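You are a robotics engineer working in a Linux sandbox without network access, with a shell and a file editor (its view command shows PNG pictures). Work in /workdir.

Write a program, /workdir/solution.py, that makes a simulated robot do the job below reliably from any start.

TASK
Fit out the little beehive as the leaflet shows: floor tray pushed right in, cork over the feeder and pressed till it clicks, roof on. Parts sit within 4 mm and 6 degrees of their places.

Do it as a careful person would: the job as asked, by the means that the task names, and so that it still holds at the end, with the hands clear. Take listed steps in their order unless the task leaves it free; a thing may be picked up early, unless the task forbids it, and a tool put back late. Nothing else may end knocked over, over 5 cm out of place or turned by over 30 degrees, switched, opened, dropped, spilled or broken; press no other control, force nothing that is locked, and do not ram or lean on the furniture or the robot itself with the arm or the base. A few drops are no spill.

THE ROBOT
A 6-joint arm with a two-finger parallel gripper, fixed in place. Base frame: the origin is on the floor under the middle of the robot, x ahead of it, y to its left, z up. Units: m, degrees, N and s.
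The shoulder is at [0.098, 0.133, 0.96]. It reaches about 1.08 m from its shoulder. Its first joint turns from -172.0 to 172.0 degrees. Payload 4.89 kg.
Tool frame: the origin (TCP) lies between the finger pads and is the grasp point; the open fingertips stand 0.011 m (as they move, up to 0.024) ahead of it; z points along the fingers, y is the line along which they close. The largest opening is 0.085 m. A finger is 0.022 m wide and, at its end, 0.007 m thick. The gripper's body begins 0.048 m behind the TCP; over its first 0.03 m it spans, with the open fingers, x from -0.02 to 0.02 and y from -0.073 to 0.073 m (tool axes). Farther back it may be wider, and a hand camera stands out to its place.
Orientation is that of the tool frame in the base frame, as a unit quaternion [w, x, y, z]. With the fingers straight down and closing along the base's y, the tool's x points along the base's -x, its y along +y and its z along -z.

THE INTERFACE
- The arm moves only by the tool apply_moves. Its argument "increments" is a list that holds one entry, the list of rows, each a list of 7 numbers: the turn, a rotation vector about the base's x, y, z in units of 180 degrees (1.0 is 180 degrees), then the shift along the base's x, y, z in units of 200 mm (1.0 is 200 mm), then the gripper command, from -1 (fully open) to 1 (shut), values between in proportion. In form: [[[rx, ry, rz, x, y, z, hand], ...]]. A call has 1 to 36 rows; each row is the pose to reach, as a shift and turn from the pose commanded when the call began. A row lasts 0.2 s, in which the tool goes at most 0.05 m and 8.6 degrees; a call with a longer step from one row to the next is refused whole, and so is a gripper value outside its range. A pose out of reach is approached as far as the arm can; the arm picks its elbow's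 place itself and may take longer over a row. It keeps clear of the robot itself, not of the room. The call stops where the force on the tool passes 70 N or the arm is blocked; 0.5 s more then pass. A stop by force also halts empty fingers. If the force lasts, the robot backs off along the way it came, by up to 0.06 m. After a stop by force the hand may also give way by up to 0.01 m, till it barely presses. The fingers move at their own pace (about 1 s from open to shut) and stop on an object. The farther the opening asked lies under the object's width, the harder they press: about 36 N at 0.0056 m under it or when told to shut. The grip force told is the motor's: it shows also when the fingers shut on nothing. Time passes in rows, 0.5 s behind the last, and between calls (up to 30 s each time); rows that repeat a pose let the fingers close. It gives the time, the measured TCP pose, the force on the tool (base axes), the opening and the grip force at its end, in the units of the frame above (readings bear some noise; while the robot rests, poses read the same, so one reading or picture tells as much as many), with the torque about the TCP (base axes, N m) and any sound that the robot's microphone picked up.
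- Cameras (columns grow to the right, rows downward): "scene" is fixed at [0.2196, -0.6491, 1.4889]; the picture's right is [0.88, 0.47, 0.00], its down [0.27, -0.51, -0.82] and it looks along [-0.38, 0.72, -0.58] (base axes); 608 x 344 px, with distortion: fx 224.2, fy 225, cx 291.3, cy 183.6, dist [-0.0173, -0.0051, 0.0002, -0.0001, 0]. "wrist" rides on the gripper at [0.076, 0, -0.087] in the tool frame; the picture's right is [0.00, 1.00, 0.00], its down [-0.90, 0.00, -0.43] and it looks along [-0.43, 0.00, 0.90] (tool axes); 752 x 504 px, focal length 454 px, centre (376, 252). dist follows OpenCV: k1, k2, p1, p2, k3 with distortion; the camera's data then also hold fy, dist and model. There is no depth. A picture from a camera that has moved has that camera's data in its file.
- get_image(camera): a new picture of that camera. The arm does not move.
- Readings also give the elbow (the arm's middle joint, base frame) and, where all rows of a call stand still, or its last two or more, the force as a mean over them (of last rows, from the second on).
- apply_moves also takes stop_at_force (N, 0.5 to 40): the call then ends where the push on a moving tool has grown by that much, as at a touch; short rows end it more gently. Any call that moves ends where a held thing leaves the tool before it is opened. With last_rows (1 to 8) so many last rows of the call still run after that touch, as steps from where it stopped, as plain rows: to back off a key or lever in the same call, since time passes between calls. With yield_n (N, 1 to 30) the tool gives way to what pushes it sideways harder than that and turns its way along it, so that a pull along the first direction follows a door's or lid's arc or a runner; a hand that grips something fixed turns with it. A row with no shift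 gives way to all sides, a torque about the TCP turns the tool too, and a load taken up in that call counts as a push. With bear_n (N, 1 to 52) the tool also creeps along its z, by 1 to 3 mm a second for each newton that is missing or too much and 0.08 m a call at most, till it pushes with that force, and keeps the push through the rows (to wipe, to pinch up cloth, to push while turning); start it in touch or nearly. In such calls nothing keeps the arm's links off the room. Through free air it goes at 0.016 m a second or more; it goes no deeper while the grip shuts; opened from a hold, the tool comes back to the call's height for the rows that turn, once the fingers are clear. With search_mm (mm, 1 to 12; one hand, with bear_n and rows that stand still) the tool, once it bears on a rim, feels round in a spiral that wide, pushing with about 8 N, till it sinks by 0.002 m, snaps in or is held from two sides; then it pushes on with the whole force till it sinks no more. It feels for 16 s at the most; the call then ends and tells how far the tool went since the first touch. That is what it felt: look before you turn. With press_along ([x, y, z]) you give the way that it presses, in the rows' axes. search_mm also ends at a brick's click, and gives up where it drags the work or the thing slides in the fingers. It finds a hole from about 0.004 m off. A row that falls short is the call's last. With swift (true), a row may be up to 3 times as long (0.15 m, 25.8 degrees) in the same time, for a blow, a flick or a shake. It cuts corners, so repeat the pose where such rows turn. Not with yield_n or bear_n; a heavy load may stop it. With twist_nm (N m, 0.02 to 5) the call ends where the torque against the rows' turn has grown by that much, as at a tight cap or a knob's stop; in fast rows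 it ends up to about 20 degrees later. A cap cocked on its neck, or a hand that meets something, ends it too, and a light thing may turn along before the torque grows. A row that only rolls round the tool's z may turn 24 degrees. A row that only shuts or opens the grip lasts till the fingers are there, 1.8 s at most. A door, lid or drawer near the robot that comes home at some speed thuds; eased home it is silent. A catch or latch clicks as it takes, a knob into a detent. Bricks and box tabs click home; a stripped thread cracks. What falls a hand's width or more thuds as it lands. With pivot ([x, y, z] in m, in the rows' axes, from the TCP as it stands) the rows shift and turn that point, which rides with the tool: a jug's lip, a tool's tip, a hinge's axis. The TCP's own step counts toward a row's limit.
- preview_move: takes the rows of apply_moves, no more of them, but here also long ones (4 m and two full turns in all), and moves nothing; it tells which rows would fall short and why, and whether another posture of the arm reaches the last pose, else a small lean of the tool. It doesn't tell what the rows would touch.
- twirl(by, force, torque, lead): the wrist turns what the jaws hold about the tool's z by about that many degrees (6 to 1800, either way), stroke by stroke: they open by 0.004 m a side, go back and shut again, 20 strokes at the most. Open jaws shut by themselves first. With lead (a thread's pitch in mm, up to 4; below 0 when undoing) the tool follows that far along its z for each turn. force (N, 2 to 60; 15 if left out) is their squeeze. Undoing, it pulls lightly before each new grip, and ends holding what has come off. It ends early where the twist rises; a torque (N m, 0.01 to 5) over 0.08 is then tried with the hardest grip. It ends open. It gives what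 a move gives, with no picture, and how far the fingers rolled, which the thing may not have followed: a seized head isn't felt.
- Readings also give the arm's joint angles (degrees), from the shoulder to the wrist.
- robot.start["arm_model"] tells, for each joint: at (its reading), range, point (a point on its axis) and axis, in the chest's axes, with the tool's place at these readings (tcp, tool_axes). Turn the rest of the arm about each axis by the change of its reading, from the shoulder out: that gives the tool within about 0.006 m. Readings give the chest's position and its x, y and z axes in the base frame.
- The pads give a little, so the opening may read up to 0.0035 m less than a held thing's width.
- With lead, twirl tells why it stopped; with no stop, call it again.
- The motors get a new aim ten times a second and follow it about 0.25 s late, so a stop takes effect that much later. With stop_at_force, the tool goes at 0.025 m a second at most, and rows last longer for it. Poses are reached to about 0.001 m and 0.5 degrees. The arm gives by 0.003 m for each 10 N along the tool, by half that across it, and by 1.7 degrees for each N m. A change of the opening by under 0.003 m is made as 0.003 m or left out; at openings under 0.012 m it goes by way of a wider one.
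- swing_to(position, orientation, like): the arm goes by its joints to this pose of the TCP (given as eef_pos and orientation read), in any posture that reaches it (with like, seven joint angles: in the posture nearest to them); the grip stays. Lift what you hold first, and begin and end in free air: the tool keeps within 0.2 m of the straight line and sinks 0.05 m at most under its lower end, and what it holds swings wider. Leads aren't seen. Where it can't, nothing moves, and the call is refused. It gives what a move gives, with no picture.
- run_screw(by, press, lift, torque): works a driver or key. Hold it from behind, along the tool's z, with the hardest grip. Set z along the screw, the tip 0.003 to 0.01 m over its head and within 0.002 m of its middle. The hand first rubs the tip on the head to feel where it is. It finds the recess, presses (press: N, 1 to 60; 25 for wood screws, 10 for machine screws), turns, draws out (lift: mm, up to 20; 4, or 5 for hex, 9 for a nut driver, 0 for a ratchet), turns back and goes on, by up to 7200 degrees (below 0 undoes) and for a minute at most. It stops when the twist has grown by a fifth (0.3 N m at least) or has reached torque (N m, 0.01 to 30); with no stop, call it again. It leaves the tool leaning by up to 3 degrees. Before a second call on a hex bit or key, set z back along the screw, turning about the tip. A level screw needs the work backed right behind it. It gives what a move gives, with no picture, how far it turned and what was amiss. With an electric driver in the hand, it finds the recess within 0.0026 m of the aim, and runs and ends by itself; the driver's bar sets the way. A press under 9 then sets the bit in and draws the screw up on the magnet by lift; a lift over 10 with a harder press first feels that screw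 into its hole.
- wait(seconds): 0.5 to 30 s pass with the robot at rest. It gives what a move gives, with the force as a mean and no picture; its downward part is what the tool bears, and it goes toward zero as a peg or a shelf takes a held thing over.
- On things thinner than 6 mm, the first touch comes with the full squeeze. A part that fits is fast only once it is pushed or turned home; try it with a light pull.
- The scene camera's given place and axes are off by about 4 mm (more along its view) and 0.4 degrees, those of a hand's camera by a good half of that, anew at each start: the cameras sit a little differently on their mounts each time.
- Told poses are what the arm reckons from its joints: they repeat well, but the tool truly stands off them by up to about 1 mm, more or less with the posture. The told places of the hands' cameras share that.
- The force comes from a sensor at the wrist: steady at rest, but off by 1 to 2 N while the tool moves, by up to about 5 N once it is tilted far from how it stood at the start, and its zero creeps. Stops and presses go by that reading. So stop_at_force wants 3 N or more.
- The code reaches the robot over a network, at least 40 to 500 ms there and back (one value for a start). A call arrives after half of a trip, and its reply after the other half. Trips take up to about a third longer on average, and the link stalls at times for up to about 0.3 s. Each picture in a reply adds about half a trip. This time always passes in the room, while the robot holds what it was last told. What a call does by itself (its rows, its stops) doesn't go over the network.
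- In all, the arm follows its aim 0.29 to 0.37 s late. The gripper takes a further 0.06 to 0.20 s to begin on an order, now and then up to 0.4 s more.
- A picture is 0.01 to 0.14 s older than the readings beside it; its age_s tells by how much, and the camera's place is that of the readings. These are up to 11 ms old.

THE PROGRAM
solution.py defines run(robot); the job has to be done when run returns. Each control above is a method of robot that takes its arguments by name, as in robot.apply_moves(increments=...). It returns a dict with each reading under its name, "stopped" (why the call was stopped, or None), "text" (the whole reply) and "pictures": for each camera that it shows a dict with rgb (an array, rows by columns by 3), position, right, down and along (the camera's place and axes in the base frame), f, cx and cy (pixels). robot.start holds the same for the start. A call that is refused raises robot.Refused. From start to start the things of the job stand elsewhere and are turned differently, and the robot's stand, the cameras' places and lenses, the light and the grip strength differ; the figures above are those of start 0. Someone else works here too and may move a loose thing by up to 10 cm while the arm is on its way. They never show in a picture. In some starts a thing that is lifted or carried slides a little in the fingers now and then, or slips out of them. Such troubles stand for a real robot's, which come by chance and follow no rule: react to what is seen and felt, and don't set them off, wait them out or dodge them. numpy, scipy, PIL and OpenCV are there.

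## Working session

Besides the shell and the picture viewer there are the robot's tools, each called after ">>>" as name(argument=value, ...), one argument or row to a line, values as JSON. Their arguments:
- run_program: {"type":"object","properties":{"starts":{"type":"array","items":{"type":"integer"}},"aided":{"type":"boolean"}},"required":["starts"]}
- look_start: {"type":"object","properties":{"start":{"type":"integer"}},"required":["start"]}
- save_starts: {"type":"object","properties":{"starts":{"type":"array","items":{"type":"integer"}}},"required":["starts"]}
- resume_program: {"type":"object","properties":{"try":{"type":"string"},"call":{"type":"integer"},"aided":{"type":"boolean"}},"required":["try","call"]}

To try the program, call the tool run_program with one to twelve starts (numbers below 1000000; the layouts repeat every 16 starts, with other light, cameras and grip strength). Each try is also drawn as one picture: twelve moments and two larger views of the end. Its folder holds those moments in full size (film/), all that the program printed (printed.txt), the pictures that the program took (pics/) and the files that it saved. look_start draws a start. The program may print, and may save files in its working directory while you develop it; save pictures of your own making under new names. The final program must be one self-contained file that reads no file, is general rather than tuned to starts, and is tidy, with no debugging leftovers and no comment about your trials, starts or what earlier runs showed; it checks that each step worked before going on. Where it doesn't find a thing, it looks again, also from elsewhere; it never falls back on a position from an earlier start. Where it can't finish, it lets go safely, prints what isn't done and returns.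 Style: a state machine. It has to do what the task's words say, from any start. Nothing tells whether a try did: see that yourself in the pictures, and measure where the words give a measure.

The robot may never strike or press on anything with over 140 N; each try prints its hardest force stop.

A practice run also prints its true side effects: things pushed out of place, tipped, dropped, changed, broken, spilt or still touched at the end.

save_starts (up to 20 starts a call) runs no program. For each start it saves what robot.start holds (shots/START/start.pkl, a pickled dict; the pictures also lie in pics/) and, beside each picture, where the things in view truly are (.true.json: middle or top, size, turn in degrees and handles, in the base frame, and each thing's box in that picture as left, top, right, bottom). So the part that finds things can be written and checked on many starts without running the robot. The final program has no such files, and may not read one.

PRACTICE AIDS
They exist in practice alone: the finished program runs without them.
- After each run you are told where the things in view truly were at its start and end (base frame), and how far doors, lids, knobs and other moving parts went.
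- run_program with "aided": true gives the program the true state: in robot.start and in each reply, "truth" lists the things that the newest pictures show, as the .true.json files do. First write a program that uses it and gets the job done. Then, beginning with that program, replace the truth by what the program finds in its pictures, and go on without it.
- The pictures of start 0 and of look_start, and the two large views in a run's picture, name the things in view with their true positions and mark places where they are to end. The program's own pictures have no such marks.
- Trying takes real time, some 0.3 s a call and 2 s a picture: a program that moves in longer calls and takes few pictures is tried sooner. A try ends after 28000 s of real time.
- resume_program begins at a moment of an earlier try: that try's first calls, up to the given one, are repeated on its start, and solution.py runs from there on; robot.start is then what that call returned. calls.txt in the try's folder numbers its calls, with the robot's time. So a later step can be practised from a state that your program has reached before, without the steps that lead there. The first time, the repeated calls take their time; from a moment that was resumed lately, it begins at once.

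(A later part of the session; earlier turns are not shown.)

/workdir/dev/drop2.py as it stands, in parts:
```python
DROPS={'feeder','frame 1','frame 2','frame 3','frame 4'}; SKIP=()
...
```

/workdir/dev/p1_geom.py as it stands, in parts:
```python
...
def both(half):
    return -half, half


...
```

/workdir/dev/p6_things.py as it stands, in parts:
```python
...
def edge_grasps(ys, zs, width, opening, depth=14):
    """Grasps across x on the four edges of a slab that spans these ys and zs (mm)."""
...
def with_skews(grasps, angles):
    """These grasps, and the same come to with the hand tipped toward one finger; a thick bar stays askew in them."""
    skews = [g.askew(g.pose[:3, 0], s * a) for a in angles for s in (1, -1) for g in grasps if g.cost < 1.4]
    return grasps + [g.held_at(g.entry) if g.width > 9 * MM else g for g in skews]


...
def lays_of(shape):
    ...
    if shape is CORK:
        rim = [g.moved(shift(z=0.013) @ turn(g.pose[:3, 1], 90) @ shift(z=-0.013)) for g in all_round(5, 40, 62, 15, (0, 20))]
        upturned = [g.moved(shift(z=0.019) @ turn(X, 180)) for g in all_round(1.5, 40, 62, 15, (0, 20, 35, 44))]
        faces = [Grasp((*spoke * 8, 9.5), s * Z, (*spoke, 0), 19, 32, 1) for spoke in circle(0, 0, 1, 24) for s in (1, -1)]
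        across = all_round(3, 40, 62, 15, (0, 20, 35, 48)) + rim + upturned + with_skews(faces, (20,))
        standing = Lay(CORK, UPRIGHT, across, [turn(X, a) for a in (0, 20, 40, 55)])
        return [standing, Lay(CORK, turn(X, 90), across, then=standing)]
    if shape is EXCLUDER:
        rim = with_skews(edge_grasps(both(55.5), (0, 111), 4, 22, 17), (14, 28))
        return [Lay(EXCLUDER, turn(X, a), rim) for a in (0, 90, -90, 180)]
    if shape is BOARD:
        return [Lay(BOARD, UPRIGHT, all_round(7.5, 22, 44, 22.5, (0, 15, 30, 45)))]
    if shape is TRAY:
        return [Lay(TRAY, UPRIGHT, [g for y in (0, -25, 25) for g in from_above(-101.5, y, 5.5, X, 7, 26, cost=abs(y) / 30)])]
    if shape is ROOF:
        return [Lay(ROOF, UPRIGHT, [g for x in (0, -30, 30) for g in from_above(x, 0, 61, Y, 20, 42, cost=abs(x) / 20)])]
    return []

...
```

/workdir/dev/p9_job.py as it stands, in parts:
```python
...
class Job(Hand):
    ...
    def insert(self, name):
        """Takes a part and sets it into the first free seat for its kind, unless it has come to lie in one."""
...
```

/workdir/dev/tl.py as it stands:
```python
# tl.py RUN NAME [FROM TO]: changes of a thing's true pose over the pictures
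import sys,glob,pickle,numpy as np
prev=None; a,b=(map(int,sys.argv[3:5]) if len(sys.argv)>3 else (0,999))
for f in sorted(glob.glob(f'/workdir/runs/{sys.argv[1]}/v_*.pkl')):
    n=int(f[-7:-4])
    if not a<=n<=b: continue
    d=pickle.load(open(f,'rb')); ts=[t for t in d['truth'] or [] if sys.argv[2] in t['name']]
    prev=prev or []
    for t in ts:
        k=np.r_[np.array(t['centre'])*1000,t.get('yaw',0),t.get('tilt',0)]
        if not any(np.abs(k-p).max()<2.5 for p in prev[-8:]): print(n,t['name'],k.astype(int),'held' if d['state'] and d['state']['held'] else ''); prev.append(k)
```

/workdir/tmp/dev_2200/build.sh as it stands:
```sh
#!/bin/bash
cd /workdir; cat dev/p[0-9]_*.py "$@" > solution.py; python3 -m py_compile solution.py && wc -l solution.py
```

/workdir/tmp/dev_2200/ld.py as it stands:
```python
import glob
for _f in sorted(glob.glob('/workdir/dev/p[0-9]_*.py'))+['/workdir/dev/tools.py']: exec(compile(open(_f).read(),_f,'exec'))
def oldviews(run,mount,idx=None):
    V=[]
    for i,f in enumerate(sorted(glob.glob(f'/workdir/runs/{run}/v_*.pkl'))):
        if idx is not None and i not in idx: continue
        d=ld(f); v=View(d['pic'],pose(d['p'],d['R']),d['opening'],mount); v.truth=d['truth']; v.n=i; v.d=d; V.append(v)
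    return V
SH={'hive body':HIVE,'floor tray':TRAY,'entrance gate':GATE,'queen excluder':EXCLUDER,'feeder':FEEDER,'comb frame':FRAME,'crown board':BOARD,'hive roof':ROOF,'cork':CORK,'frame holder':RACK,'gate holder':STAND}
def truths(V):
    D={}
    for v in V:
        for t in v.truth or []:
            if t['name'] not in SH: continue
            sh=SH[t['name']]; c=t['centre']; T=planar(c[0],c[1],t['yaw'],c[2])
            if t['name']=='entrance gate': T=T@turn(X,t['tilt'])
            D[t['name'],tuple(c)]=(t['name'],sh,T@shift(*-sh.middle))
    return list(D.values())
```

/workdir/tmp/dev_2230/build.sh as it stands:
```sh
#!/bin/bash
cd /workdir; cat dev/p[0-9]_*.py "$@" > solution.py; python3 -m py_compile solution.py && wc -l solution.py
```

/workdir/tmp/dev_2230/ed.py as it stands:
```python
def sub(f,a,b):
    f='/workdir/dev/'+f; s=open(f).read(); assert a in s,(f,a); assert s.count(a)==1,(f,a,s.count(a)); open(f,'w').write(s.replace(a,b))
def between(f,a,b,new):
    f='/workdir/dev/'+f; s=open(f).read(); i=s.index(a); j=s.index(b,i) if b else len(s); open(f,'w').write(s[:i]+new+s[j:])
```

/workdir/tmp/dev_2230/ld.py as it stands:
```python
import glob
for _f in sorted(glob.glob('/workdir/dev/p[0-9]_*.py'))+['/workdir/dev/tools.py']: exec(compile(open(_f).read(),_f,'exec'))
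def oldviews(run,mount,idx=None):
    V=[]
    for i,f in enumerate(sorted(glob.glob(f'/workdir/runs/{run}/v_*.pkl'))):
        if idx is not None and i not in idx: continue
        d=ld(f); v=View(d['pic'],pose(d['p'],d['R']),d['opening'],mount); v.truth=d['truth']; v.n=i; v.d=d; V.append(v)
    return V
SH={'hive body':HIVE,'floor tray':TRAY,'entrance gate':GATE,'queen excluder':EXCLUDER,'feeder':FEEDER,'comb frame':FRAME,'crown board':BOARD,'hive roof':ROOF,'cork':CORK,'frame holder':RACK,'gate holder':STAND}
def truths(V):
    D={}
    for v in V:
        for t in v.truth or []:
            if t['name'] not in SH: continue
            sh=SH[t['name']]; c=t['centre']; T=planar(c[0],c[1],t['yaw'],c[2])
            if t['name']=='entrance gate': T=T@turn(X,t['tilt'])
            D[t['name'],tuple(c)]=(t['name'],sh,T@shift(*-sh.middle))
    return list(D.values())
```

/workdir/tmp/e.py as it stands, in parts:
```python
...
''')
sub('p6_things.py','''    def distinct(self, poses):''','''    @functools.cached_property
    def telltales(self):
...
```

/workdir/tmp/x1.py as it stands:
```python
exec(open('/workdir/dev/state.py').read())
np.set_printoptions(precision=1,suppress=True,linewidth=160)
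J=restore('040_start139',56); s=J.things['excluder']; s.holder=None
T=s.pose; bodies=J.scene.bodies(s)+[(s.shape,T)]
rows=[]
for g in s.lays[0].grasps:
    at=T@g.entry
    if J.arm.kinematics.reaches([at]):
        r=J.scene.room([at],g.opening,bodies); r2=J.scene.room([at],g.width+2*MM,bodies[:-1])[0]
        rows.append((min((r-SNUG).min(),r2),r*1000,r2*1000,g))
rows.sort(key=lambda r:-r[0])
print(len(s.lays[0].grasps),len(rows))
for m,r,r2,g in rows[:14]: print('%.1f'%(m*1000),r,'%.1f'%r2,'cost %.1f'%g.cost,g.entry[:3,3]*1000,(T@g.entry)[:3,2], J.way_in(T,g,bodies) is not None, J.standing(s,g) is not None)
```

```bash
cd /workdir; cat > tmp/p.py <<'EOF'
import sys; sys.path.insert(0,'dev')
from ed import *
sub('p6_things.py','''        rim = with_skews(edge_grasps(both(55.5), (0, 111), 4, 22, 17), (14, 28))
''','''        rim = [grasp for opening, depth, skews in ((22, 17, (14,)), (28, 14, (22, 32)))
               for grasp in with_skews(edge_grasps(both(55.5), (0, 111), 4, opening, depth), skews)]
''')
EOF
python3 tmp/p.py; python3 tmp/x1.py; cat dev/drop2.py; cat tmp/opt.py; ls dev; cat dev/resume*.py 2>/dev/null | head -60
```

```text
1184 113
-1.7 [  -1.2   10.5 1000. ] 3.9 cost 3.2 [ -8.7   0.  118.9] [-0.2 -0.2 -0.9] False True
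-1.7 [  -1.2   10.5 1000. ] 3.9 cost 3.2 [ -8.7   0.  118.9] [-0.2 -0.2 -0.9] False True
-1.8 [  -1.3   10.1 1000. ] 4.4 cost 3.4 [ -8.7 -21.8 118.9] [-0.2 -0.2 -0.9] False True
-1.8 [  -1.3   10.1 1000. ] 4.4 cost 3.4 [ -8.7 -21.8 118.9] [-0.2 -0.2 -0.9] False True
-2.2 [  -1.7   10.9 1000. ] 3.4 cost 3.4 [ -8.7  21.8 118.9] [-0.2 -0.2 -0.9] False True
-2.2 [  -1.7   10.9 1000. ] 3.4 cost 3.4 [ -8.7  21.8 118.9] [-0.2 -0.2 -0.9] False True
-2.2 [  -1.7    9.7 1000. ] 4.9 cost 3.7 [ -8.7 -43.5 118.9] [-0.2 -0.2 -0.9] False True
-2.2 [  -1.7    9.7 1000. ] 4.9 cost 3.7 [ -8.7 -43.5 118.9] [-0.2 -0.2 -0.9] False True
-2.4 [  -1.9    3.1 1000. ] 4.1 cost 4.0 [ -8.7   9.1 120.3] [ 0.3 -0.5 -0.8] False True
-2.6 [  -2.1   11.4 1000. ] 3.1 cost 3.7 [ -8.7  43.5 118.9] [-0.2 -0.2 -0.9] False True
-2.6 [  -2.1   11.4 1000. ] 3.1 cost 3.7 [ -8.7  43.5 118.9] [-0.2 -0.2 -0.9] False True
-3.2 [  -2.7    7.5 1000. ] 3.4 cost 3.8 [ -8.7 -26.6 121.4] [-0.4  0.  -0.9] False True
-3.2 [  -2.7    7.5 1000. ] 3.4 cost 3.8 [ -8.7 -26.6 121.4] [-0.4  0.  -0.9] False True
-3.5 [  -3.     8.5 1000. ] 3.7 cost 3.8 [ -8.7 -16.9 121.4] [ 0.  -0.4 -0.9] False True

DROPS={'feeder','frame 1','frame 2','frame 3','frame 4'}; SKIP=()
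_follow=Arm.follow; _armed=[None]; _rng=[None]
def _fl(self,way,speed=0.2,**o):
    J=_J
    if J.held is not None and J.held.name==_armed[0] and speed==0.14 and len(way)>12 and (J.held.name!='gate' or _rng[0].random()<0.6):
        _armed[0]=None; k=max(2,int(len(way)*_rng[0].uniform(0.1,1))); _follow(self,way[:k],speed,**o)
        self.open_to(min(J.grasp.width+0.014,WIDEST)); self.run([self.aim]*3); self.open_to(0.0)
        note('DROP',J.held.name.replace(' ','_'),_n[0],_n[0]+4,self.tool@J.hold); return None
    return _follow(self,way,speed,**o)
Arm.follow=_fl
def run(robot):
    job=Job(robot); _rng[0]=np.random.default_rng(int(abs(robot.start['eef_pos'][0])*1e7)%100000+SEED); res=[]
    for task,enter in STATES.items():
        if any(s in task for s in SKIP): continue
        _armed[0]=next((n for n in DROPS if task.startswith(f'put the {n} ')),None); troubled=done=False; armed=_armed[0]
        for tries in range(4):
            note('STATE',task)
            try:
                if troubled: job.resume()
                done,troubled=enter(job),False
            except (Trouble,robot.Refused) as e:
                note('TROUBLE',e); last=str(e)[:60]; job.recover(); troubled=True
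            if done: break
        if armed or not done: res.append(f'{armed or task}:{tries if done else "FAIL "+(last if troubled else "")}')
        note('RESULT',task,done,tries)
        if armed and not done: job.things[armed].given_up=1
        if job.held: job.recover()
    job.leave_off(); print(*res,sep='; ')
SEED=0
SEED=0
SKIP=('floor tray','gate','feeder','frame','crown','cork','roof','check'); DROPS={'excluder'}
_res=Job.resume
def _r2(self):
    for t in self.things.values():
        if t.lost and getattr(t,'given_up',0): t.lost=False
    _res(self)
Job.resume=_r2
_pick=Job.pick; _once=[1]
def _pk(self,thing,grasps,usable):
    r=_pick(self,thing,grasps,usable)
    if r and thing.name=='excluder' and _once[0]:
        _once[0]=0; a=_armed[0]; _armed[0]=None; self.grip_anew(thing); _armed[0]=a
    return r
Job.pick=_pk
Job.suits=lambda self,H,spare,_s=Job.suits:_s(self,H,spare)
base0.py
build.sh
dbg.py
dimfit.py
drop1.py
drop2.py
drops.py
e1.py
e2.py
e3.py
e4.py
e_body.py
e_flat.py
ed.py
ev.sh
judge.py
lay.py
ld.py
lg.sh
p1_geom.py
p2_parts.py
p3_view.py
p4_arm.py
p5_find.py
p6_things.py
p7_scene.py
p8_skills.py
p9_job.py
planefit.py
rp.py
show.py
state.py
stats.py
surveys.py
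tidy.sh
tl.py
tools.py
u.py
```

```bash
cd /workdir; cat > tmp/p.py <<'EOF'
import sys; sys.path.insert(0,'dev')
from ed import *
sub('p6_things.py','''((22, 17, (14,)), (28, 14, (22, 32)))''','''((22, 17, (14, 28)), (16, 12, (14, 28)))''')
EOF
python3 tmp/p.py; python3 tmp/x1.py | head -8; cat dev/rp.py; cat dev/e_flat.py | head -30
```

```text
1392 130
0.2 [   0.7   12.  1000. ] 2.7 cost 3.4 [ -7.7  43.5 121.5] [-0.3 -0.3 -0.9] True True
0.2 [   0.7   12.  1000. ] 2.7 cost 3.4 [ -7.7  43.5 121.5] [-0.3 -0.3 -0.9] True True
-0.2 [   0.3   11.5 1000. ] 2.3 cost 3.1 [ -7.7  21.8 121.5] [-0.3 -0.3 -0.9] False True
-0.2 [   0.3   11.5 1000. ] 2.3 cost 3.1 [ -7.7  21.8 121.5] [-0.3 -0.3 -0.9] False True
-0.5 [   0.     9.6 1000. ] 2.2 cost 3.2 [ -7.7   5.  124. ] [-0.  -0.5 -0.9] False True
-0.5 [   0.     9.6 1000. ] 2.2 cost 3.2 [ -7.7   5.  124. ] [-0.  -0.5 -0.9] False True
-0.6 [  -0.1   11.1 1000. ] 1.8 cost 2.8 [ -7.7   0.  121.5] [-0.3 -0.3 -0.9] False True
# rp.py RUN FROM TO: short replies
import re,sys
txt=open(f'/workdir/runs/{sys.argv[1]}/replies.txt').read()
for m in re.finditer(r'^(\d+) time: .*?(?=^\d+ time|\Z)',txt,re.S|re.M):
    if int(sys.argv[2])<=int(m[1])<=int(sys.argv[3]):
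        g=lambda k:(re.search('^'+k+r'[^:]*: (.*)',m[0],re.M) or [0,''])[1]
        print(m[1],g('eef_pos'),g('force'),g('opening'),g('stopped')[:40],g('heard')[:30])

def run(robot):
    job=Job(robot); job.survey(); ex=job.things['excluder']; arm=job.arm
    job.pick(ex,ex.grasps,bool); others=job.scene.bodies(ex)
    flat=resting(EXCLUDER,turn(Y,90))
    for S in job.free_spots(ex,job.hive.middle):
        rest=S@shift(*-move(flat,EXCLUDER.middle)[:2])@flat
        T=S@shift(*-move(flat,EXCLUDER.middle)[:2])@resting(EXCLUDER,turn(Y,35))
        if job.scene.is_free(EXCLUDER,rest,others) and job.can_leave(ex,job.grasp,T): break
    job.set_down(T); job.release(0.04); ex.pose=rest; ex.haunts=[rest]; ex.lost=True
    job.find(ex); T=ex.pose; print('at',T[:3,3],T[2,:3])
    up=np.sign(T[2,0]); arm.open_to(0)
    for y,z in ((0,104),(0,55),(0,130),(0,80),(25,30),(0,104)):
        p=move(T,(0,y*MM,z*MM)); p[2]=TABLE
        for s in (1,-1):
            P=pose(p,np.array([np.cross(s*unit(T[:3,2]*(1,1,0)),-Z),s*unit(T[:3,2]*(1,1,0)),-Z]).T)@shift(z=-tip_ahead(0))
            if arm.kinematics.reaches([P]): break
        if z==104 and 'first' not in locals(): first=1; job.travel(shift(z=0.03)@P); arm.open_to(0)
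        job.go([shift(z=0.009)@P],speed=0.04); job.feel(shift(z=-0.004)@P,0.002,3)
        print(y,z,'%.2f'%((arm.tool[2,3]-P[2,3])*1000),arm.force); job.look(); job.go([shift(z=0.012)@P],speed=0.04)
    job.leave_off()
```

```bash
cd /workdir; cat > tmp/opt.py <<'EOF'
SEED=0
SKIP=('feeder','frame','crown','cork','roof','check','push'); DROPS=set()
EOF
dev/build.sh dev/dbg.py dev/drop2.py tmp/opt.py; sed -n 165,170p runs/040_start139/calls.txt
```

```text
2459 solution.py
165 458.2 s get_image
166 462.1 s apply_moves
167 462.2 s get_image
168 466.7 s apply_moves
169 469.1 s apply_moves
170 469.2 s get_image
```

>>> resume_program(
  try="040_start139",
  call=166,
  aided=true,
)

```text
start 139: the program ran to its end; ended at 1528 s after 368 calls; force stops 0; side effects: none; picture: runs/041_start139/film.png
truly, at the start (base frame, m): hive body middle [0.59, 0.199, 0.813], turned 54.0 degrees; floor tray middle [0.309, 0.296, 0.754], turned -41.0 degrees; entrance gate middle [0.885, -0.299, 0.745], turned -120.0 degrees; queen excluder middle [0.774, -0.145, 0.803], turned -45.0 degrees; feeder middle [0.225, 0.548, 0.792], turned -46.0 degrees; comb frame middle [0.654, -0.025, 0.798], turned -45.0 degrees; comb frame middle [0.684, -0.054, 0.798], turned -45.0 degrees; comb frame middle [0.713, -0.084, 0.798], turned -45.0 degrees; comb frame middle [0.743, -0.114, 0.798], turned -45.0 degrees; crown board middle [0.437, 0.557, 0.751], turned 130.0 degrees; hive roof middle [0.837, 0.048, 0.778], turned -43.0 degrees; cork middle [0.684, -0.209, 0.75], turned 163.0 degrees
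truly, at the end (base frame, m): hive body middle [0.517, 0.274, 0.813], turned 86.0 degrees; floor tray middle [0.499, 0.251, 0.762], turned 86.0 degrees; entrance gate middle [0.58, 0.216, 0.802], turned 86.0 degrees; queen excluder middle [0.505, 0.32, 0.821], turned 86.0 degrees; feeder middle [0.225, 0.548, 0.792], turned -46.0 degrees; comb frame middle [0.654, -0.025, 0.798], turned -45.0 degrees; comb frame middle [0.684, -0.055, 0.798], turned -45.0 degrees; comb frame middle [0.714, -0.085, 0.798], turned -45.0 degrees; comb frame middle [0.743, -0.114, 0.798], turned -45.0 degrees; crown board middle [0.437, 0.557, 0.751], turned 130.0 degrees; hive roof middle [0.85, 0.06, 0.778], turned -44.0 degrees; cork middle [0.684, -0.209, 0.75], turned 163.0 degrees; leaflet middle [0.837, 0.466, 0.873], turned -36.0 degrees
put the floor tray in:FAIL the floor tray can't be taken
```

```bash
cd /workdir; grep -v "refit\|settle" runs/041_start139/log.txt | cut -c1-160 | head -70; python3 dev/tl.py 041_start139 excl;  python3 dev/tl.py 041_start139 roof
```

```text
#1 v-1 t462 STATE look over the table
#37 v17 t545 TROUBLE not to be seen: floor tray, gate
#38 v17 t562 STATE look over the table
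#74 v35 t628 TROUBLE not to be seen: floor tray
#75 v35 t644 STATE look over the table
#111 v53 t704 TROUBLE not to be seen: floor tray
#112 v53 t711 STATE look over the table
#132 v63 t740 RESULT look over the table True 3
#132 v63 t740 STATE make room round the hive
#132 v63 t740 hive to [480.0 280.0 740.0|0.0 0.0 83.8] [582.1 221.1 740.0|0.0 -0.0 68.8]
#132 v63 t740 grasp hive [0.0 -62.0 134.5|0.0 180.0 0.0] 0 [-0.   -0.    0.09]
#138 v65 t753 near 0.7121 130
#140 v65 t757 grip hive 0.0119 34.6 [-0.38  0.81  0.31]
#140 v65 t757 draw out [0.0 0.0 40.0|0.0 0.0 0.0]
#142 v66 t760 hold hive 0.6361 95 [0.1 0.2 0.0|0.8 0.0 -0.3]
#153 v69 t785 mount [-0.777 -0.77  -1.104  0.185  0.22  -0.1  ] [481.0 280.3 740.2|0.0 -0.0 84.0]
#153 v69 t785 RESULT make room round the hive True 0
#153 v69 t785 STATE put the floor tray in
#153 v69 t785 grasp floor tray [-101.5 0.0 30.0|127.3 127.3 0.0] 0 [-0.01  -0.003  0.07 ]
#166 v74 t822 anyhow floor tray 0.6983 [874.3 347.0 744.4|0.8 1.9 138.9] 0.3876 785 0.6861 0.002809
#166 v74 t822 proof 0.6983 [874.3 347.0 744.4|0.8 1.9 138.9] 0.3876 785 0.6861 0.002809
#170 v76 t849 anyhow floor tray 0.897 [874.7 346.7 743.9|-1.7 0.7 -41.1] 0.3627 1231 1.091 0.002003
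#170 v76 t849 proof 0.8923 [874.8 346.6 743.9|0.9 2.2 138.9] 0.3843 1214 1.041 0.002043
#170 v76 t849 found floor tray [874.8 346.6 743.9|0.9 2.2 138.9]
#170 v76 t849 grasp floor tray [-101.5 6.3 32.0|119.3 119.3 -15.7] 0.2618 [-0.013 -0.016  0.088]
#175 v78 t878 near 0.2639 150
#176 v78 t881 TROUBLE the fingers missed the floor tray
#177 v78 t885 STATE put the floor tray in
#187 v82 t907 anyhow floor tray 0.6007 [893.5 361.9 764.8|54.3 163.2 27.2] 0.4342 671 0.3818 -0.0143
#187 v82 t907 proof 0.506 [889.7 366.9 766.4|-0.8 -25.1 140.0] 0.3152 789 0.4121 -0.0003268
#189 v83 t928 anyhow floor tray 0.5767 [886.9 370.3 740.2|2.9 8.3 143.0] 0.3521 994 0.4764 -0.006382
#189 v83 t928 proof 0.5377 [889.8 366.7 767.6|-2.1 -25.3 140.1] 0.2936 980 0.5111 0.001855
#189 v83 t928 found floor tray [889.8 366.7 767.6|-2.1 -25.3 140.1]
#193 v85 t952 grasp floor tray [-101.5 25.0 30.0|127.3 127.3 0.0] 0.8333 [-0.012 -0.027  0.085]
#196 v86 t960 grasp floor tray [-101.5 6.3 32.0|119.3 119.3 -15.7] 0.2618 [-0.035 -0.048  0.068]
#201 v88 t966 near 0.3362 148
#202 v88 t968 TROUBLE the fingers missed the floor tray
#203 v88 t972 STATE put the floor tray in
#208 v90 t982 anyhow floor tray 0.6333 [893.4 359.5 769.4|26.5 -9.6 -36.0] 0.4286 397 0.5026 0.002619
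#208 v90 t982 proof 0.6333 [893.4 359.5 769.4|26.5 -9.6 -36.0] 0.4286 397 0.5026 0.002619
#210 v91 t996 anyhow floor tray 0.5966 [893.5 359.5 769.2|26.7 -9.0 -36.1] 0.4122 582 0.4987 0.003555
#210 v91 t996 proof 0.5966 [893.5 359.5 769.2|26.7 -9.0 -36.1] 0.4122 582 0.4987 0.003555
#210 v91 t996 found floor tray [893.5 359.5 769.2|26.7 -9.0 -36.1]
#214 v93 t1016 drag floor tray 0.07 [-0.383 -0.924] 0 [881.3 345.5 818.3|-56.7 155.7 7.5]
#220 v93 t1038 dragged [1.  3.4 3.3] [855.0 282.0 764.6|-56.9 155.5 7.7]
#235 v99 t1073 anyhow floor tray 0.5615 [889.4 355.8 786.7|-127.7 41.3 -18.3] 0.3824 687 0.4004 -0.001785
#235 v99 t1073 proof 0.5615 [889.4 355.8 786.7|-127.7 41.3 -18.3] 0.3824 687 0.4004 -0.001785
#237 v100 t1094 anyhow floor tray 0.6323 [894.4 359.4 780.4|49.4 152.5 52.8] 0.3907 812 0.5199 -0.006408
#237 v100 t1094 proof 0.6292 [889.3 355.3 787.5|46.8 145.1 63.9] 0.3821 827 0.5294 0.0002058
#237 v100 t1094 found floor tray [889.3 355.3 787.5|46.8 145.1 63.9]
#237 v100 t1094 TROUBLE the floor tray can't be taken
#238 v100 t1116 STATE put the floor tray in
#242 v102 t1125 TROUBLE the floor tray can't be taken
#243 v102 t1131 RESULT put the floor tray in False 3
#243 v102 t1131 STATE put the gate in
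#243 v102 t1131 grasp gate [0.0 7.3 62.7|89.3 -89.3 53.7] 0 [0.008 0.021 0.074]
#255 v107 t1156 anyhow gate 0.7254 [543.3 220.7 766.2|1.4 0.2 83.8] 0.6062 419 0.344 -0.0006669
#255 v107 t1156 proof 0.7227 [543.5 220.7 766.1|1.2 0.1 83.8] 0.6018 423 0.3457 -0.0006469
#262 v110 t1190 anyhow gate 0.8864 [543.4 220.6 766.1|1.0 0.2 83.9] 0.5964 805 0.6365 -0.0004709
#262 v110 t1190 proof 0.8864 [543.4 220.6 766.1|1.0 0.2 83.9] 0.5964 805 0.6365 -0.0004709
#262 v110 t1190 found gate [543.4 220.6 766.1|1.0 0.2 83.9]
#262 v110 t1190 grasp gate [0.0 -32.5 67.0|-80.2 -80.2 -61.5] 0.2618 [ 0.043 -0.005  0.046]
#267 v112 t1224 near 0.6721 116
#269 v112 t1228 grip gate 0.0099 34.8 [-1.13  1.87 -0.15]
#269 v112 t1228 draw out [24.1 -2.7 31.0|0.0 0.0 0.0]
#271 v113 t1231 hold gate 0.4734 94 [0.3 0.2 -0.2|-0.4 0.0 0.1]
#271 v113 t1231 slid gate 0.8351 92 [2.9 0.2 2.1|0.0 0.0 -0.3]
#271 v113 t1231 lay gate [376.4 461.0 740.0|-19.3 -33.4 116.3] [371.2 458.0 740.0|-52.4 -90.7 90.7]
#288 v119 t1273 anyhow gate 1.304 [388.0 468.1 740.0|-51.9 -90.6 90.9] 0.7065 695 1.272 -7.85e-05
#288 v119 t1273 proof 1.304 [388.0 468.1 740.0|-51.9 -90.6 90.9] 0.7065 695 1.272 -7.85e-05
0 queen excluder [795 -25 777  47  51] 
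141 queen excluder [815  -6 810  46  25] held
142 queen excluder [700 261 795  30   0] held
143 queen excluder [700 261 821  30   0] held
144 queen excluder [460 323 954  86   0] held
145 queen excluder [505 320 821  86   0] 
0 hive roof [837  48 778 -43   0] 
141 hive roof [850  60 778 -44   0] held
```

```bash
cd /workdir; for r in runs/032* runs/035*; do echo "$r: $(tail -1 $r/printed.txt | cut -c1-330)"; done; grep -h "DROP" runs/035*/log.txt | cut -c1-100; for i in 0 1 2 3 4 5 6 7; do python3 dev/tl.py 035_start$i excl | tail -1; done
```

```text
runs/032_start80: floor tray:1; gate:2; feeder:1; frame 2:1; frame 4:1; crown board:1; cork:1; roof:1
runs/032_start81: TypeError: 'NoneType' object is not subscriptable
runs/032_start82: TypeError: 'NoneType' object is not subscriptable
runs/032_start84: TypeError: 'NoneType' object is not subscriptable
runs/032_start85: ValueError: matmul: Input operand 0 does not have enough dimensions (has 0, gufunc core with signature (n?,k),(k,m?)->(n?,m?) requires 1)
runs/032_start86: floor tray:1; gate:1; feeder:1; frame 2:FAIL the frame 2 isn't to be seen; frame 4:1; crown board:1; cork:1; roof:1
runs/032_start92: ValueError: matmul: Input operand 0 does not have enough dimensions (has 0, gufunc core with signature (n?,k),(k,m?)->(n?,m?) requires 1)
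runs/032_start93: TypeError: 'NoneType' object is not subscriptable
runs/035_start0: excluder:FAIL the excluder can't be taken
runs/035_start1: excluder:FAIL the excluder can't be taken
runs/035_start2: excluder:FAIL the excluder can't be taken
runs/035_start3: excluder:FAIL the excluder can't be taken
runs/035_start4: excluder:FAIL the excluder can't be taken
runs/035_start5: excluder:FAIL the excluder can't be taken
runs/035_start6: excluder:FAIL the excluder can't be taken
runs/035_start7: excluder:FAIL the excluder can't be taken
#62 v20 t151 DROP excluder 21 25 [680.5 303.8 914.5|0.1 0.0 45.4]
#48 v17 t132 DROP excluder 18 22 [711.8 310.7 914.4|0.0 -0.1 -39.1]
#62 v20 t143 DROP excluder 21 25 [659.5 383.3 859.7|-0.2 0.1 26.9]
#48 v17 t119 DROP excluder 18 22 [821.6 200.5 806.2|0.0 -0.1 -0.1]
#62 v20 t132 DROP excluder 21 25 [477.3 129.9 883.1|-0.1 -0.1 25.0]
#48 v17 t112 DROP excluder 18 22 [850.6 260.2 794.3|-0.0 -0.0 30.2]
#62 v20 t150 DROP excluder 21 25 [734.6 258.7 914.7|-0.1 -0.1 -1.3]
#62 v20 t138 DROP excluder 21 25 [503.0 336.3 914.5|-0.1 -0.1 26.8]
21 queen excluder [657 332 768 159  90] 
18 queen excluder [678 273 903 -41  42] 
21 queen excluder [ 639  388  742 -123   90] 
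18 queen excluder [799 235 742  39  90] 
21 queen excluder [425 104 744 -65  90] 
18 queen excluder [ 889  274  742 -137   90] 
21 queen excluder [764 334 742 -44  90] 
21 queen excluder [453 261 742  58  90] 
```

```bash
cd /workdir; for r in runs/032_start8[12456] runs/032_start9[23]; do echo "$r"; grep "RESULT.*False" $r/log.txt | head -3;  grep TROUBLE $r/log.txt | grep -v slipped | cut -c1-80 | awk '{k=$0; sub(/.*TROUBLE/,"",k); if(!(k in s)){s[k]=1; print}}' | head -4; done; cat dev/show.py
```

```text
runs/032_start81
#120 v38 t373 RESULT put the gate in False 3
#721 v247 t2276 RESULT put the cork in False 3
#109 v34 t326 TROUBLE the gate can't be taken
#188 v57 t558 TROUBLE the fingers missed the feeder
#393 v127 t1177 TROUBLE the fingers missed the frame 4
#710 v243 t2228 TROUBLE the cork doesn't stay where it is seen
runs/032_start82
#621 v196 t1864 RESULT put the cork in False 3
#356 v114 t1078 TROUBLE the fingers missed the frame 2
#610 v192 t1821 TROUBLE the cork can't be taken
runs/032_start84
#89 v31 t260 RESULT put the floor tray in False 3
#78 v27 t222 TROUBLE the floor tray can't be taken
runs/032_start85
#543 v175 t1474 RESULT put the frame 4 in False 3
#560 v181 t1627 RESULT put the crown board in False 3
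#543 v175 t1474 TROUBLE the crown board can't be taken
runs/032_start86
#400 v148 t1151 RESULT put the frame 2 in False 3
#309 v104 t847 TROUBLE the frame 2 isn't to be seen
runs/032_start92
#219 v91 t629 RESULT put the gate in False 3
#280 v112 t814 RESULT put the feeder in False 3
#403 v154 t1189 RESULT put the frame 2 in False 3
#126 v47 t306 TROUBLE the gate isn't to be seen
#269 v108 t776 TROUBLE the feeder can't be taken
#344 v132 t978 TROUBLE the fingers missed the frame 2
#495 v183 t1455 TROUBLE the crown board can't be taken
runs/032_start93
#163 v54 t507 RESULT put the floor tray in False 3
#51 v18 t114 TROUBLE there is no free way
# show.py RUN n n n ... : program's pictures with the believed poses drawn in
exec(open('/workdir/dev/ld.py').read())
def load(run,n):
    d=ld(f'/workdir/runs/{run}/v_{n:03d}.pkl'); m=Mount(); m.error=d['mount']
    v=View(d['pic'],pose(d['p'],d['R']),d['opening'],m); v.d=d; v.truth=d['truth']; v.n=n; return v
KIT=kit()
def believed(v,st=None):
    st=st or v.d['state']; out={n:(KIT[n].shape,T) for n,T in st['poses'].items() if T is not None and n in KIT}
    if st['held']: out[st['held']]=(KIT[st['held']].shape,v.tool@st['hold'])
    return out
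if __name__=='__main__':
    run=sys.argv[1]; ims=[]; plain='-p' in sys.argv; ns=[int(a) for a in sys.argv[2:] if a!='-p']
    for n in ns:
        v=load(run,n); B=list(believed(v).values())
        im=v.rgb.copy() if plain else draw(v,B,1,others=B); cv2.putText(im,str(n),(5,22),0,0.8,(255,255,255),2); ims.append(im)
    g=grid(ims,2 if len(ims) in(2,4) else min(3,len(ims)))
    if g.shape[1]>1510: g=cv2.resize(g,None,fx=1510/g.shape[1],fy=1510/g.shape[1],interpolation=cv2.INTER_AREA)
    sv(g)
```

```bash
cd /workdir; cat dev/p2_parts.py | sed -n 1,135p; cat dev/p1_geom.py | grep "^def \|^[A-Z]"
```

```text
# ---------------------------------------------------------------- the parts (mm, origin under the middle)

FRAME_SLOTS = (-89, -53, -17, 19)
GROOVE, FEEDER_BAY, ENTRANCE, FEED_HOLE = 45.0, 80.9, -53.2, 81.0
RACK_SLOTS, RACK_SHEET = (-85, -43, -1, 41), 85
RIM, LEDGE, FLOOR, BOARD_REST = 146, 129, 26, 140


def hive_shape():
    solids = painted("wood", box(both(122), both(68), (0, 8)), box((ENTRANCE - 50, ENTRANCE + 50), (-98, -68), (20, FLOOR)))
    solids += painted("mesh", box(both(122), both(68), (18, FLOOR)), box((-105, 122), both(56), (8, 18), drawn=False))
    for s in (-1, 1):
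        solids += painted("wood", box(both(122), (56 * s, 68 * s), (8, 18)),
                          box((ENTRANCE + 30.8 * s, ENTRANCE + 36 * s), (-73, -68), (FLOOR, 66)),
                          box((ENTRANCE + 26 * s, ENTRANCE + 36 * s), (-76, -73), (FLOOR, 66)))
        solids += [box(both(122), (62 * s, 68 * s), (FLOOR, RIM)),
                   box((116 * s, 122 * s), both(62), (FLOOR, RIM)),
                   box(both(116), (56 * s, 62 * s), (FLOOR, LEDGE), drawn=False),
                   box((110 * s, 116 * s), both(62), (FLOOR, BOARD_REST), drawn=False)]
        for x in FRAME_SLOTS[:3]:
            solids.append(box((x + 11.5, x + 24.5), (56 * s, 62 * s), (LEDGE, 139.5)))
        solids += [box(xs, (56 * s, 62 * s), (LEDGE, 139.5)) for xs in ((-107.7, -100.5), (30.5, 40), (44.3, 107.7))]
    marks = [(np.insert(circle(56.5, 77.5, r), 1, -68, axis=1), -Y) for r in (24, 11.3)]
    for normal, ends in ((-Y, [(-122, -68), (122, -68)]), (Y, [(-122, 68), (122, 68)]),
                         (-X, [(-122, -68), (-122, 68)]), (X, [(122, -68), (122, 68)])):
        marks.append((np.c_[np.linspace(*ends, 24), np.full(24, FLOOR)], normal))
    return Shape("yellow", solids, 5, marks)


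def rack_shape():
    blocks = ((-107.5, -95), (-75, -53), (-33, -11), (9, 31), (51, 81.5), (88.5, 107.5))
    return Shape("cork", [box(both(107.5), both(55), (0, 8))] + [box(b, both(55), (8, 28)) for b in blocks], 6)


HIVE = hive_shape()
RACK = rack_shape()
TRAY = Shape("white", [prism([(-98, -55), (100, -55), (105, -50), (105, 50), (100, 55), (-98, 55)], 2, (0, 3)),
              box((-105, -98), both(40), (0, 27.5))], 4)
GATE = Shape("blue", [box(both(30), (-3, 0), (8, 72)), box(both(4.8), (-24.8, -3), (54.5, 72))]
             + [box(xs, (-3, 0), (0, 8)) for xs in ((-30, -18.2), (-12, -8.3), both(1.8), (8.3, 12), (18.2, 30))], 2.5)
EXCLUDER = Shape("steel", [box(both(2), both(55.5), (97, 111)), box(both(2), both(49.5), (0, 6)),
                  box(both(2), (-55.5, -49.5), (0, 97)), box(both(2), (49.5, 55.5), (0, 97)),
                  box(both(0.3), both(49.5), (6, 97), drawn=False)], 3,
                 [(np.linspace((-0.8, y, z), (0.8, y, z), count), normal)
                  for y in both(55.5) for z, count, normal in ((0, 12, np.sign(y) * Y), (111, 24, Z))])
EXCLUDER_ENDS = (EXCLUDER.points[:, 2] > 0.11) & (np.abs(EXCLUDER.tangents[:, 0]) > 0.9)
FEEDER = Shape("green", [box((24.5 * s, 27.5 * s), both(54.5), (0, 104)) for s in (-1, 1)]
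               + [box(both(24.5), (51.5 * s, 54.5 * s), (0, 104)) for s in (-1, 1)]
               + [box(both(24.5), both(4), (3, 104)), box(both(24.5), both(51.5), (0, 3), drawn=False)], 4)
FRAME = Shape("wood", [box(both(9), both(61), (92, 100)), box(both(8), both(41), (0, 6)),
               box(both(8), (-47, -41), (0, 92)), box(both(8), (41, 47), (0, 92)),
               *painted("yellow", box(both(5), both(41), (6, 92), drawn=False))], 3)
BOARD = Shape("wood", [box(both(115), both(61), (0, 6)), prism(circle(0, 0, 11, 16), 2, (6, 21))], 4,
              [(np.c_[circle(FEED_HOLE, 0, 15, 32), np.full(32, 6)], Z)])
CORK = Shape("cork", [prism(circle(0, 0, 20, 32), 2, (7, 19)), prism(circle(0, 0, 14), 2, (0, 7), drawn=False)], 3)
ROOF = Shape("red", [prism([(-88, 30), (-86.5, 25), (86.5, 25), (88, 30), (0, 62)], 0, both(138)),
              box(both(138), both(9.7), (50, 76)), box(both(130), both(76), (0, 25), drawn=False)], 5)
STAND = Shape("cork", [box((2.5 * s, 25 * s), both(32), (0, 26)) for s in (-1, 1)]
              + [box(both(2.5), both(32), (0, 6), drawn=False)], 4)


# ---------------------------------------------------------------- the hand

WIDEST = 0.085
CAMERA = pose((0.076, 0, -0.087), np.array([[0, 1, 0], [-0.9035, 0, -0.4286], [-0.4286, 0, 0.9035]]).T)


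def tip_ahead(opening):
    """How far the fingertips stand ahead of the TCP."""
    return 0.011 + np.sqrt(0.0575 ** 2 - (opening / 2 - 0.0055) ** 2) - 0.044


def outer_link(opening):
    """The two ends (y, z in mm) of a finger's outer link."""
    y = opening / 2 / MM
    return np.array([(y + 25.7, tip_ahead(opening) / MM - 51), (55.3 + 0.16 * y, -63.5 - 0.56 * y)])


def finger_outlines(opening):
    """Corners of convex pieces that cover the fingers, in the tool frame."""
    y, z = opening / 2 / MM, tip_ahead(opening) / MM
    pad = [(y + d, z + e) for d, e in ((0, 0), (7, -2), (0, -38), (13, -9), (13, -38))]
    link = [(y + d, z + e) for d, e in ((2, -38), (14, -38), (30, -50), (30, -62), (2, -62))]
    inner = [(y + 2, z - 46), (y + 14, z - 46), (6, -75), (25, -75)]
    outer = np.vstack([circle(*end, 6.5, 8) for end in outer_link(opening)])
    return [np.array([(x, s * a, e) for x in both(half) for a, e in outline]) * MM
            for s in (-1, 1) for half, outline in ((11, pad), (13, link), (19, inner), (12, outer))]


def pad_shape(opening):
    """The edges of the finger pads, in the tool frame."""
    y, z = opening / 2 / MM, tip_ahead(opening) / MM
    lines = []
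    for s in (-1, 1):
        lines += [((11, s * (y + 1.15), z - 36), (11, s * (y + 1.15), z - 7), X),
                  ((11, s * (y + 6.45), z - 36), (11, s * (y + 6.45), z - 7), X),
                  ((11, s * (y + 2), z - 37.45), (11, s * (y + 6), z - 37.45), X),
                  ((-11, s * y, z - 33), (-11, s * y, z - 7), -s * Y),
                  ((-5, s * y, z), (5, s * y, z), -s * Y)]
    marks = [(np.linspace(a, b, 2 + int(np.linalg.norm(np.subtract(a, b)) / 1.2)), n) for a, b, n in lines]
    return Shape(None, [box(both(1), both(1), (-60, -58))], 5, marks)


def hand_spheres(opening):
    """Spheres (x, y, z, radius) that fill the hand and its camera, in the tool frame; the fingers' come first."""
    y, z = opening / 2 / MM, tip_ahead(opening) / MM
    rows = []
    for s in (-1, 1):
        rows += [(x, s * (y + 3.7), z - d, 3.7) for x in both(7.5) for d in (3.5, 10, 17, 25, 33)]
        rows += [(x, s * (y + out), z - d, r) for x in both(3.5)
                 for out, d, r in ((3.7, 3.5, 3.7), (9.5, 10, 3.8), (8.8, 17, 6), (10, 25, 7.5), (12, 33, 8.5))]
    for s in (-1, 1):
        rows += [(x, s * (y + 10), z - 44, 8) for x in (-11, 0, 11)]
        rows += [(x, s * a, e, 8) for x in (-5, 5) for a, e in np.linspace(*outer_link(opening), 4)]
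        rows += [(0, s * (y / 2 + 8), -64, 19), (0, s * 26, -90, 24)]
    rows += [(0, 0, -68, 20), (0, 0, -95, 33), (0, 0, -125, 39), (0, 0, -160, 42), (0, 0, -195, 42), (0, 0, -260, 43),
             (82, 0, -100, 33), (48, 0, -120, 20)]
    return np.array(rows) * MM


FINGER_SPHERES = 40
The hand camera finds each part by fitting its solid model to the edges in the pictures. A state machine then takes
MM = 0.001
TABLE = 0.74
X, Y, Z = np.eye(3)
def unit(v):
def pose(p=(0, 0, 0), R=None):
def shift(x=0.0, y=0.0, z=0.0):
def at_mm(x, y, z):
def turn(axis, degrees):
def planar(x, y, yaw, z=TABLE):
def planars(places):
def twist(v):
def jitters(random, count, metres, radians):
def inv(T):
def move(T, points):
def rotvec(R):
def resting(shape, T):
def yaw_of(T):
def levelled(T):
def tilt_of(T):
def wrap(degrees):
def apart(A, B):
def blend(A, B, t):
def box(xs, ys, zs, drawn=True):
def prism(outline, axis, ends, drawn=True):
def painted(colour, *solids):
def circle(x, y, radius, n=20):
def both(half):
```

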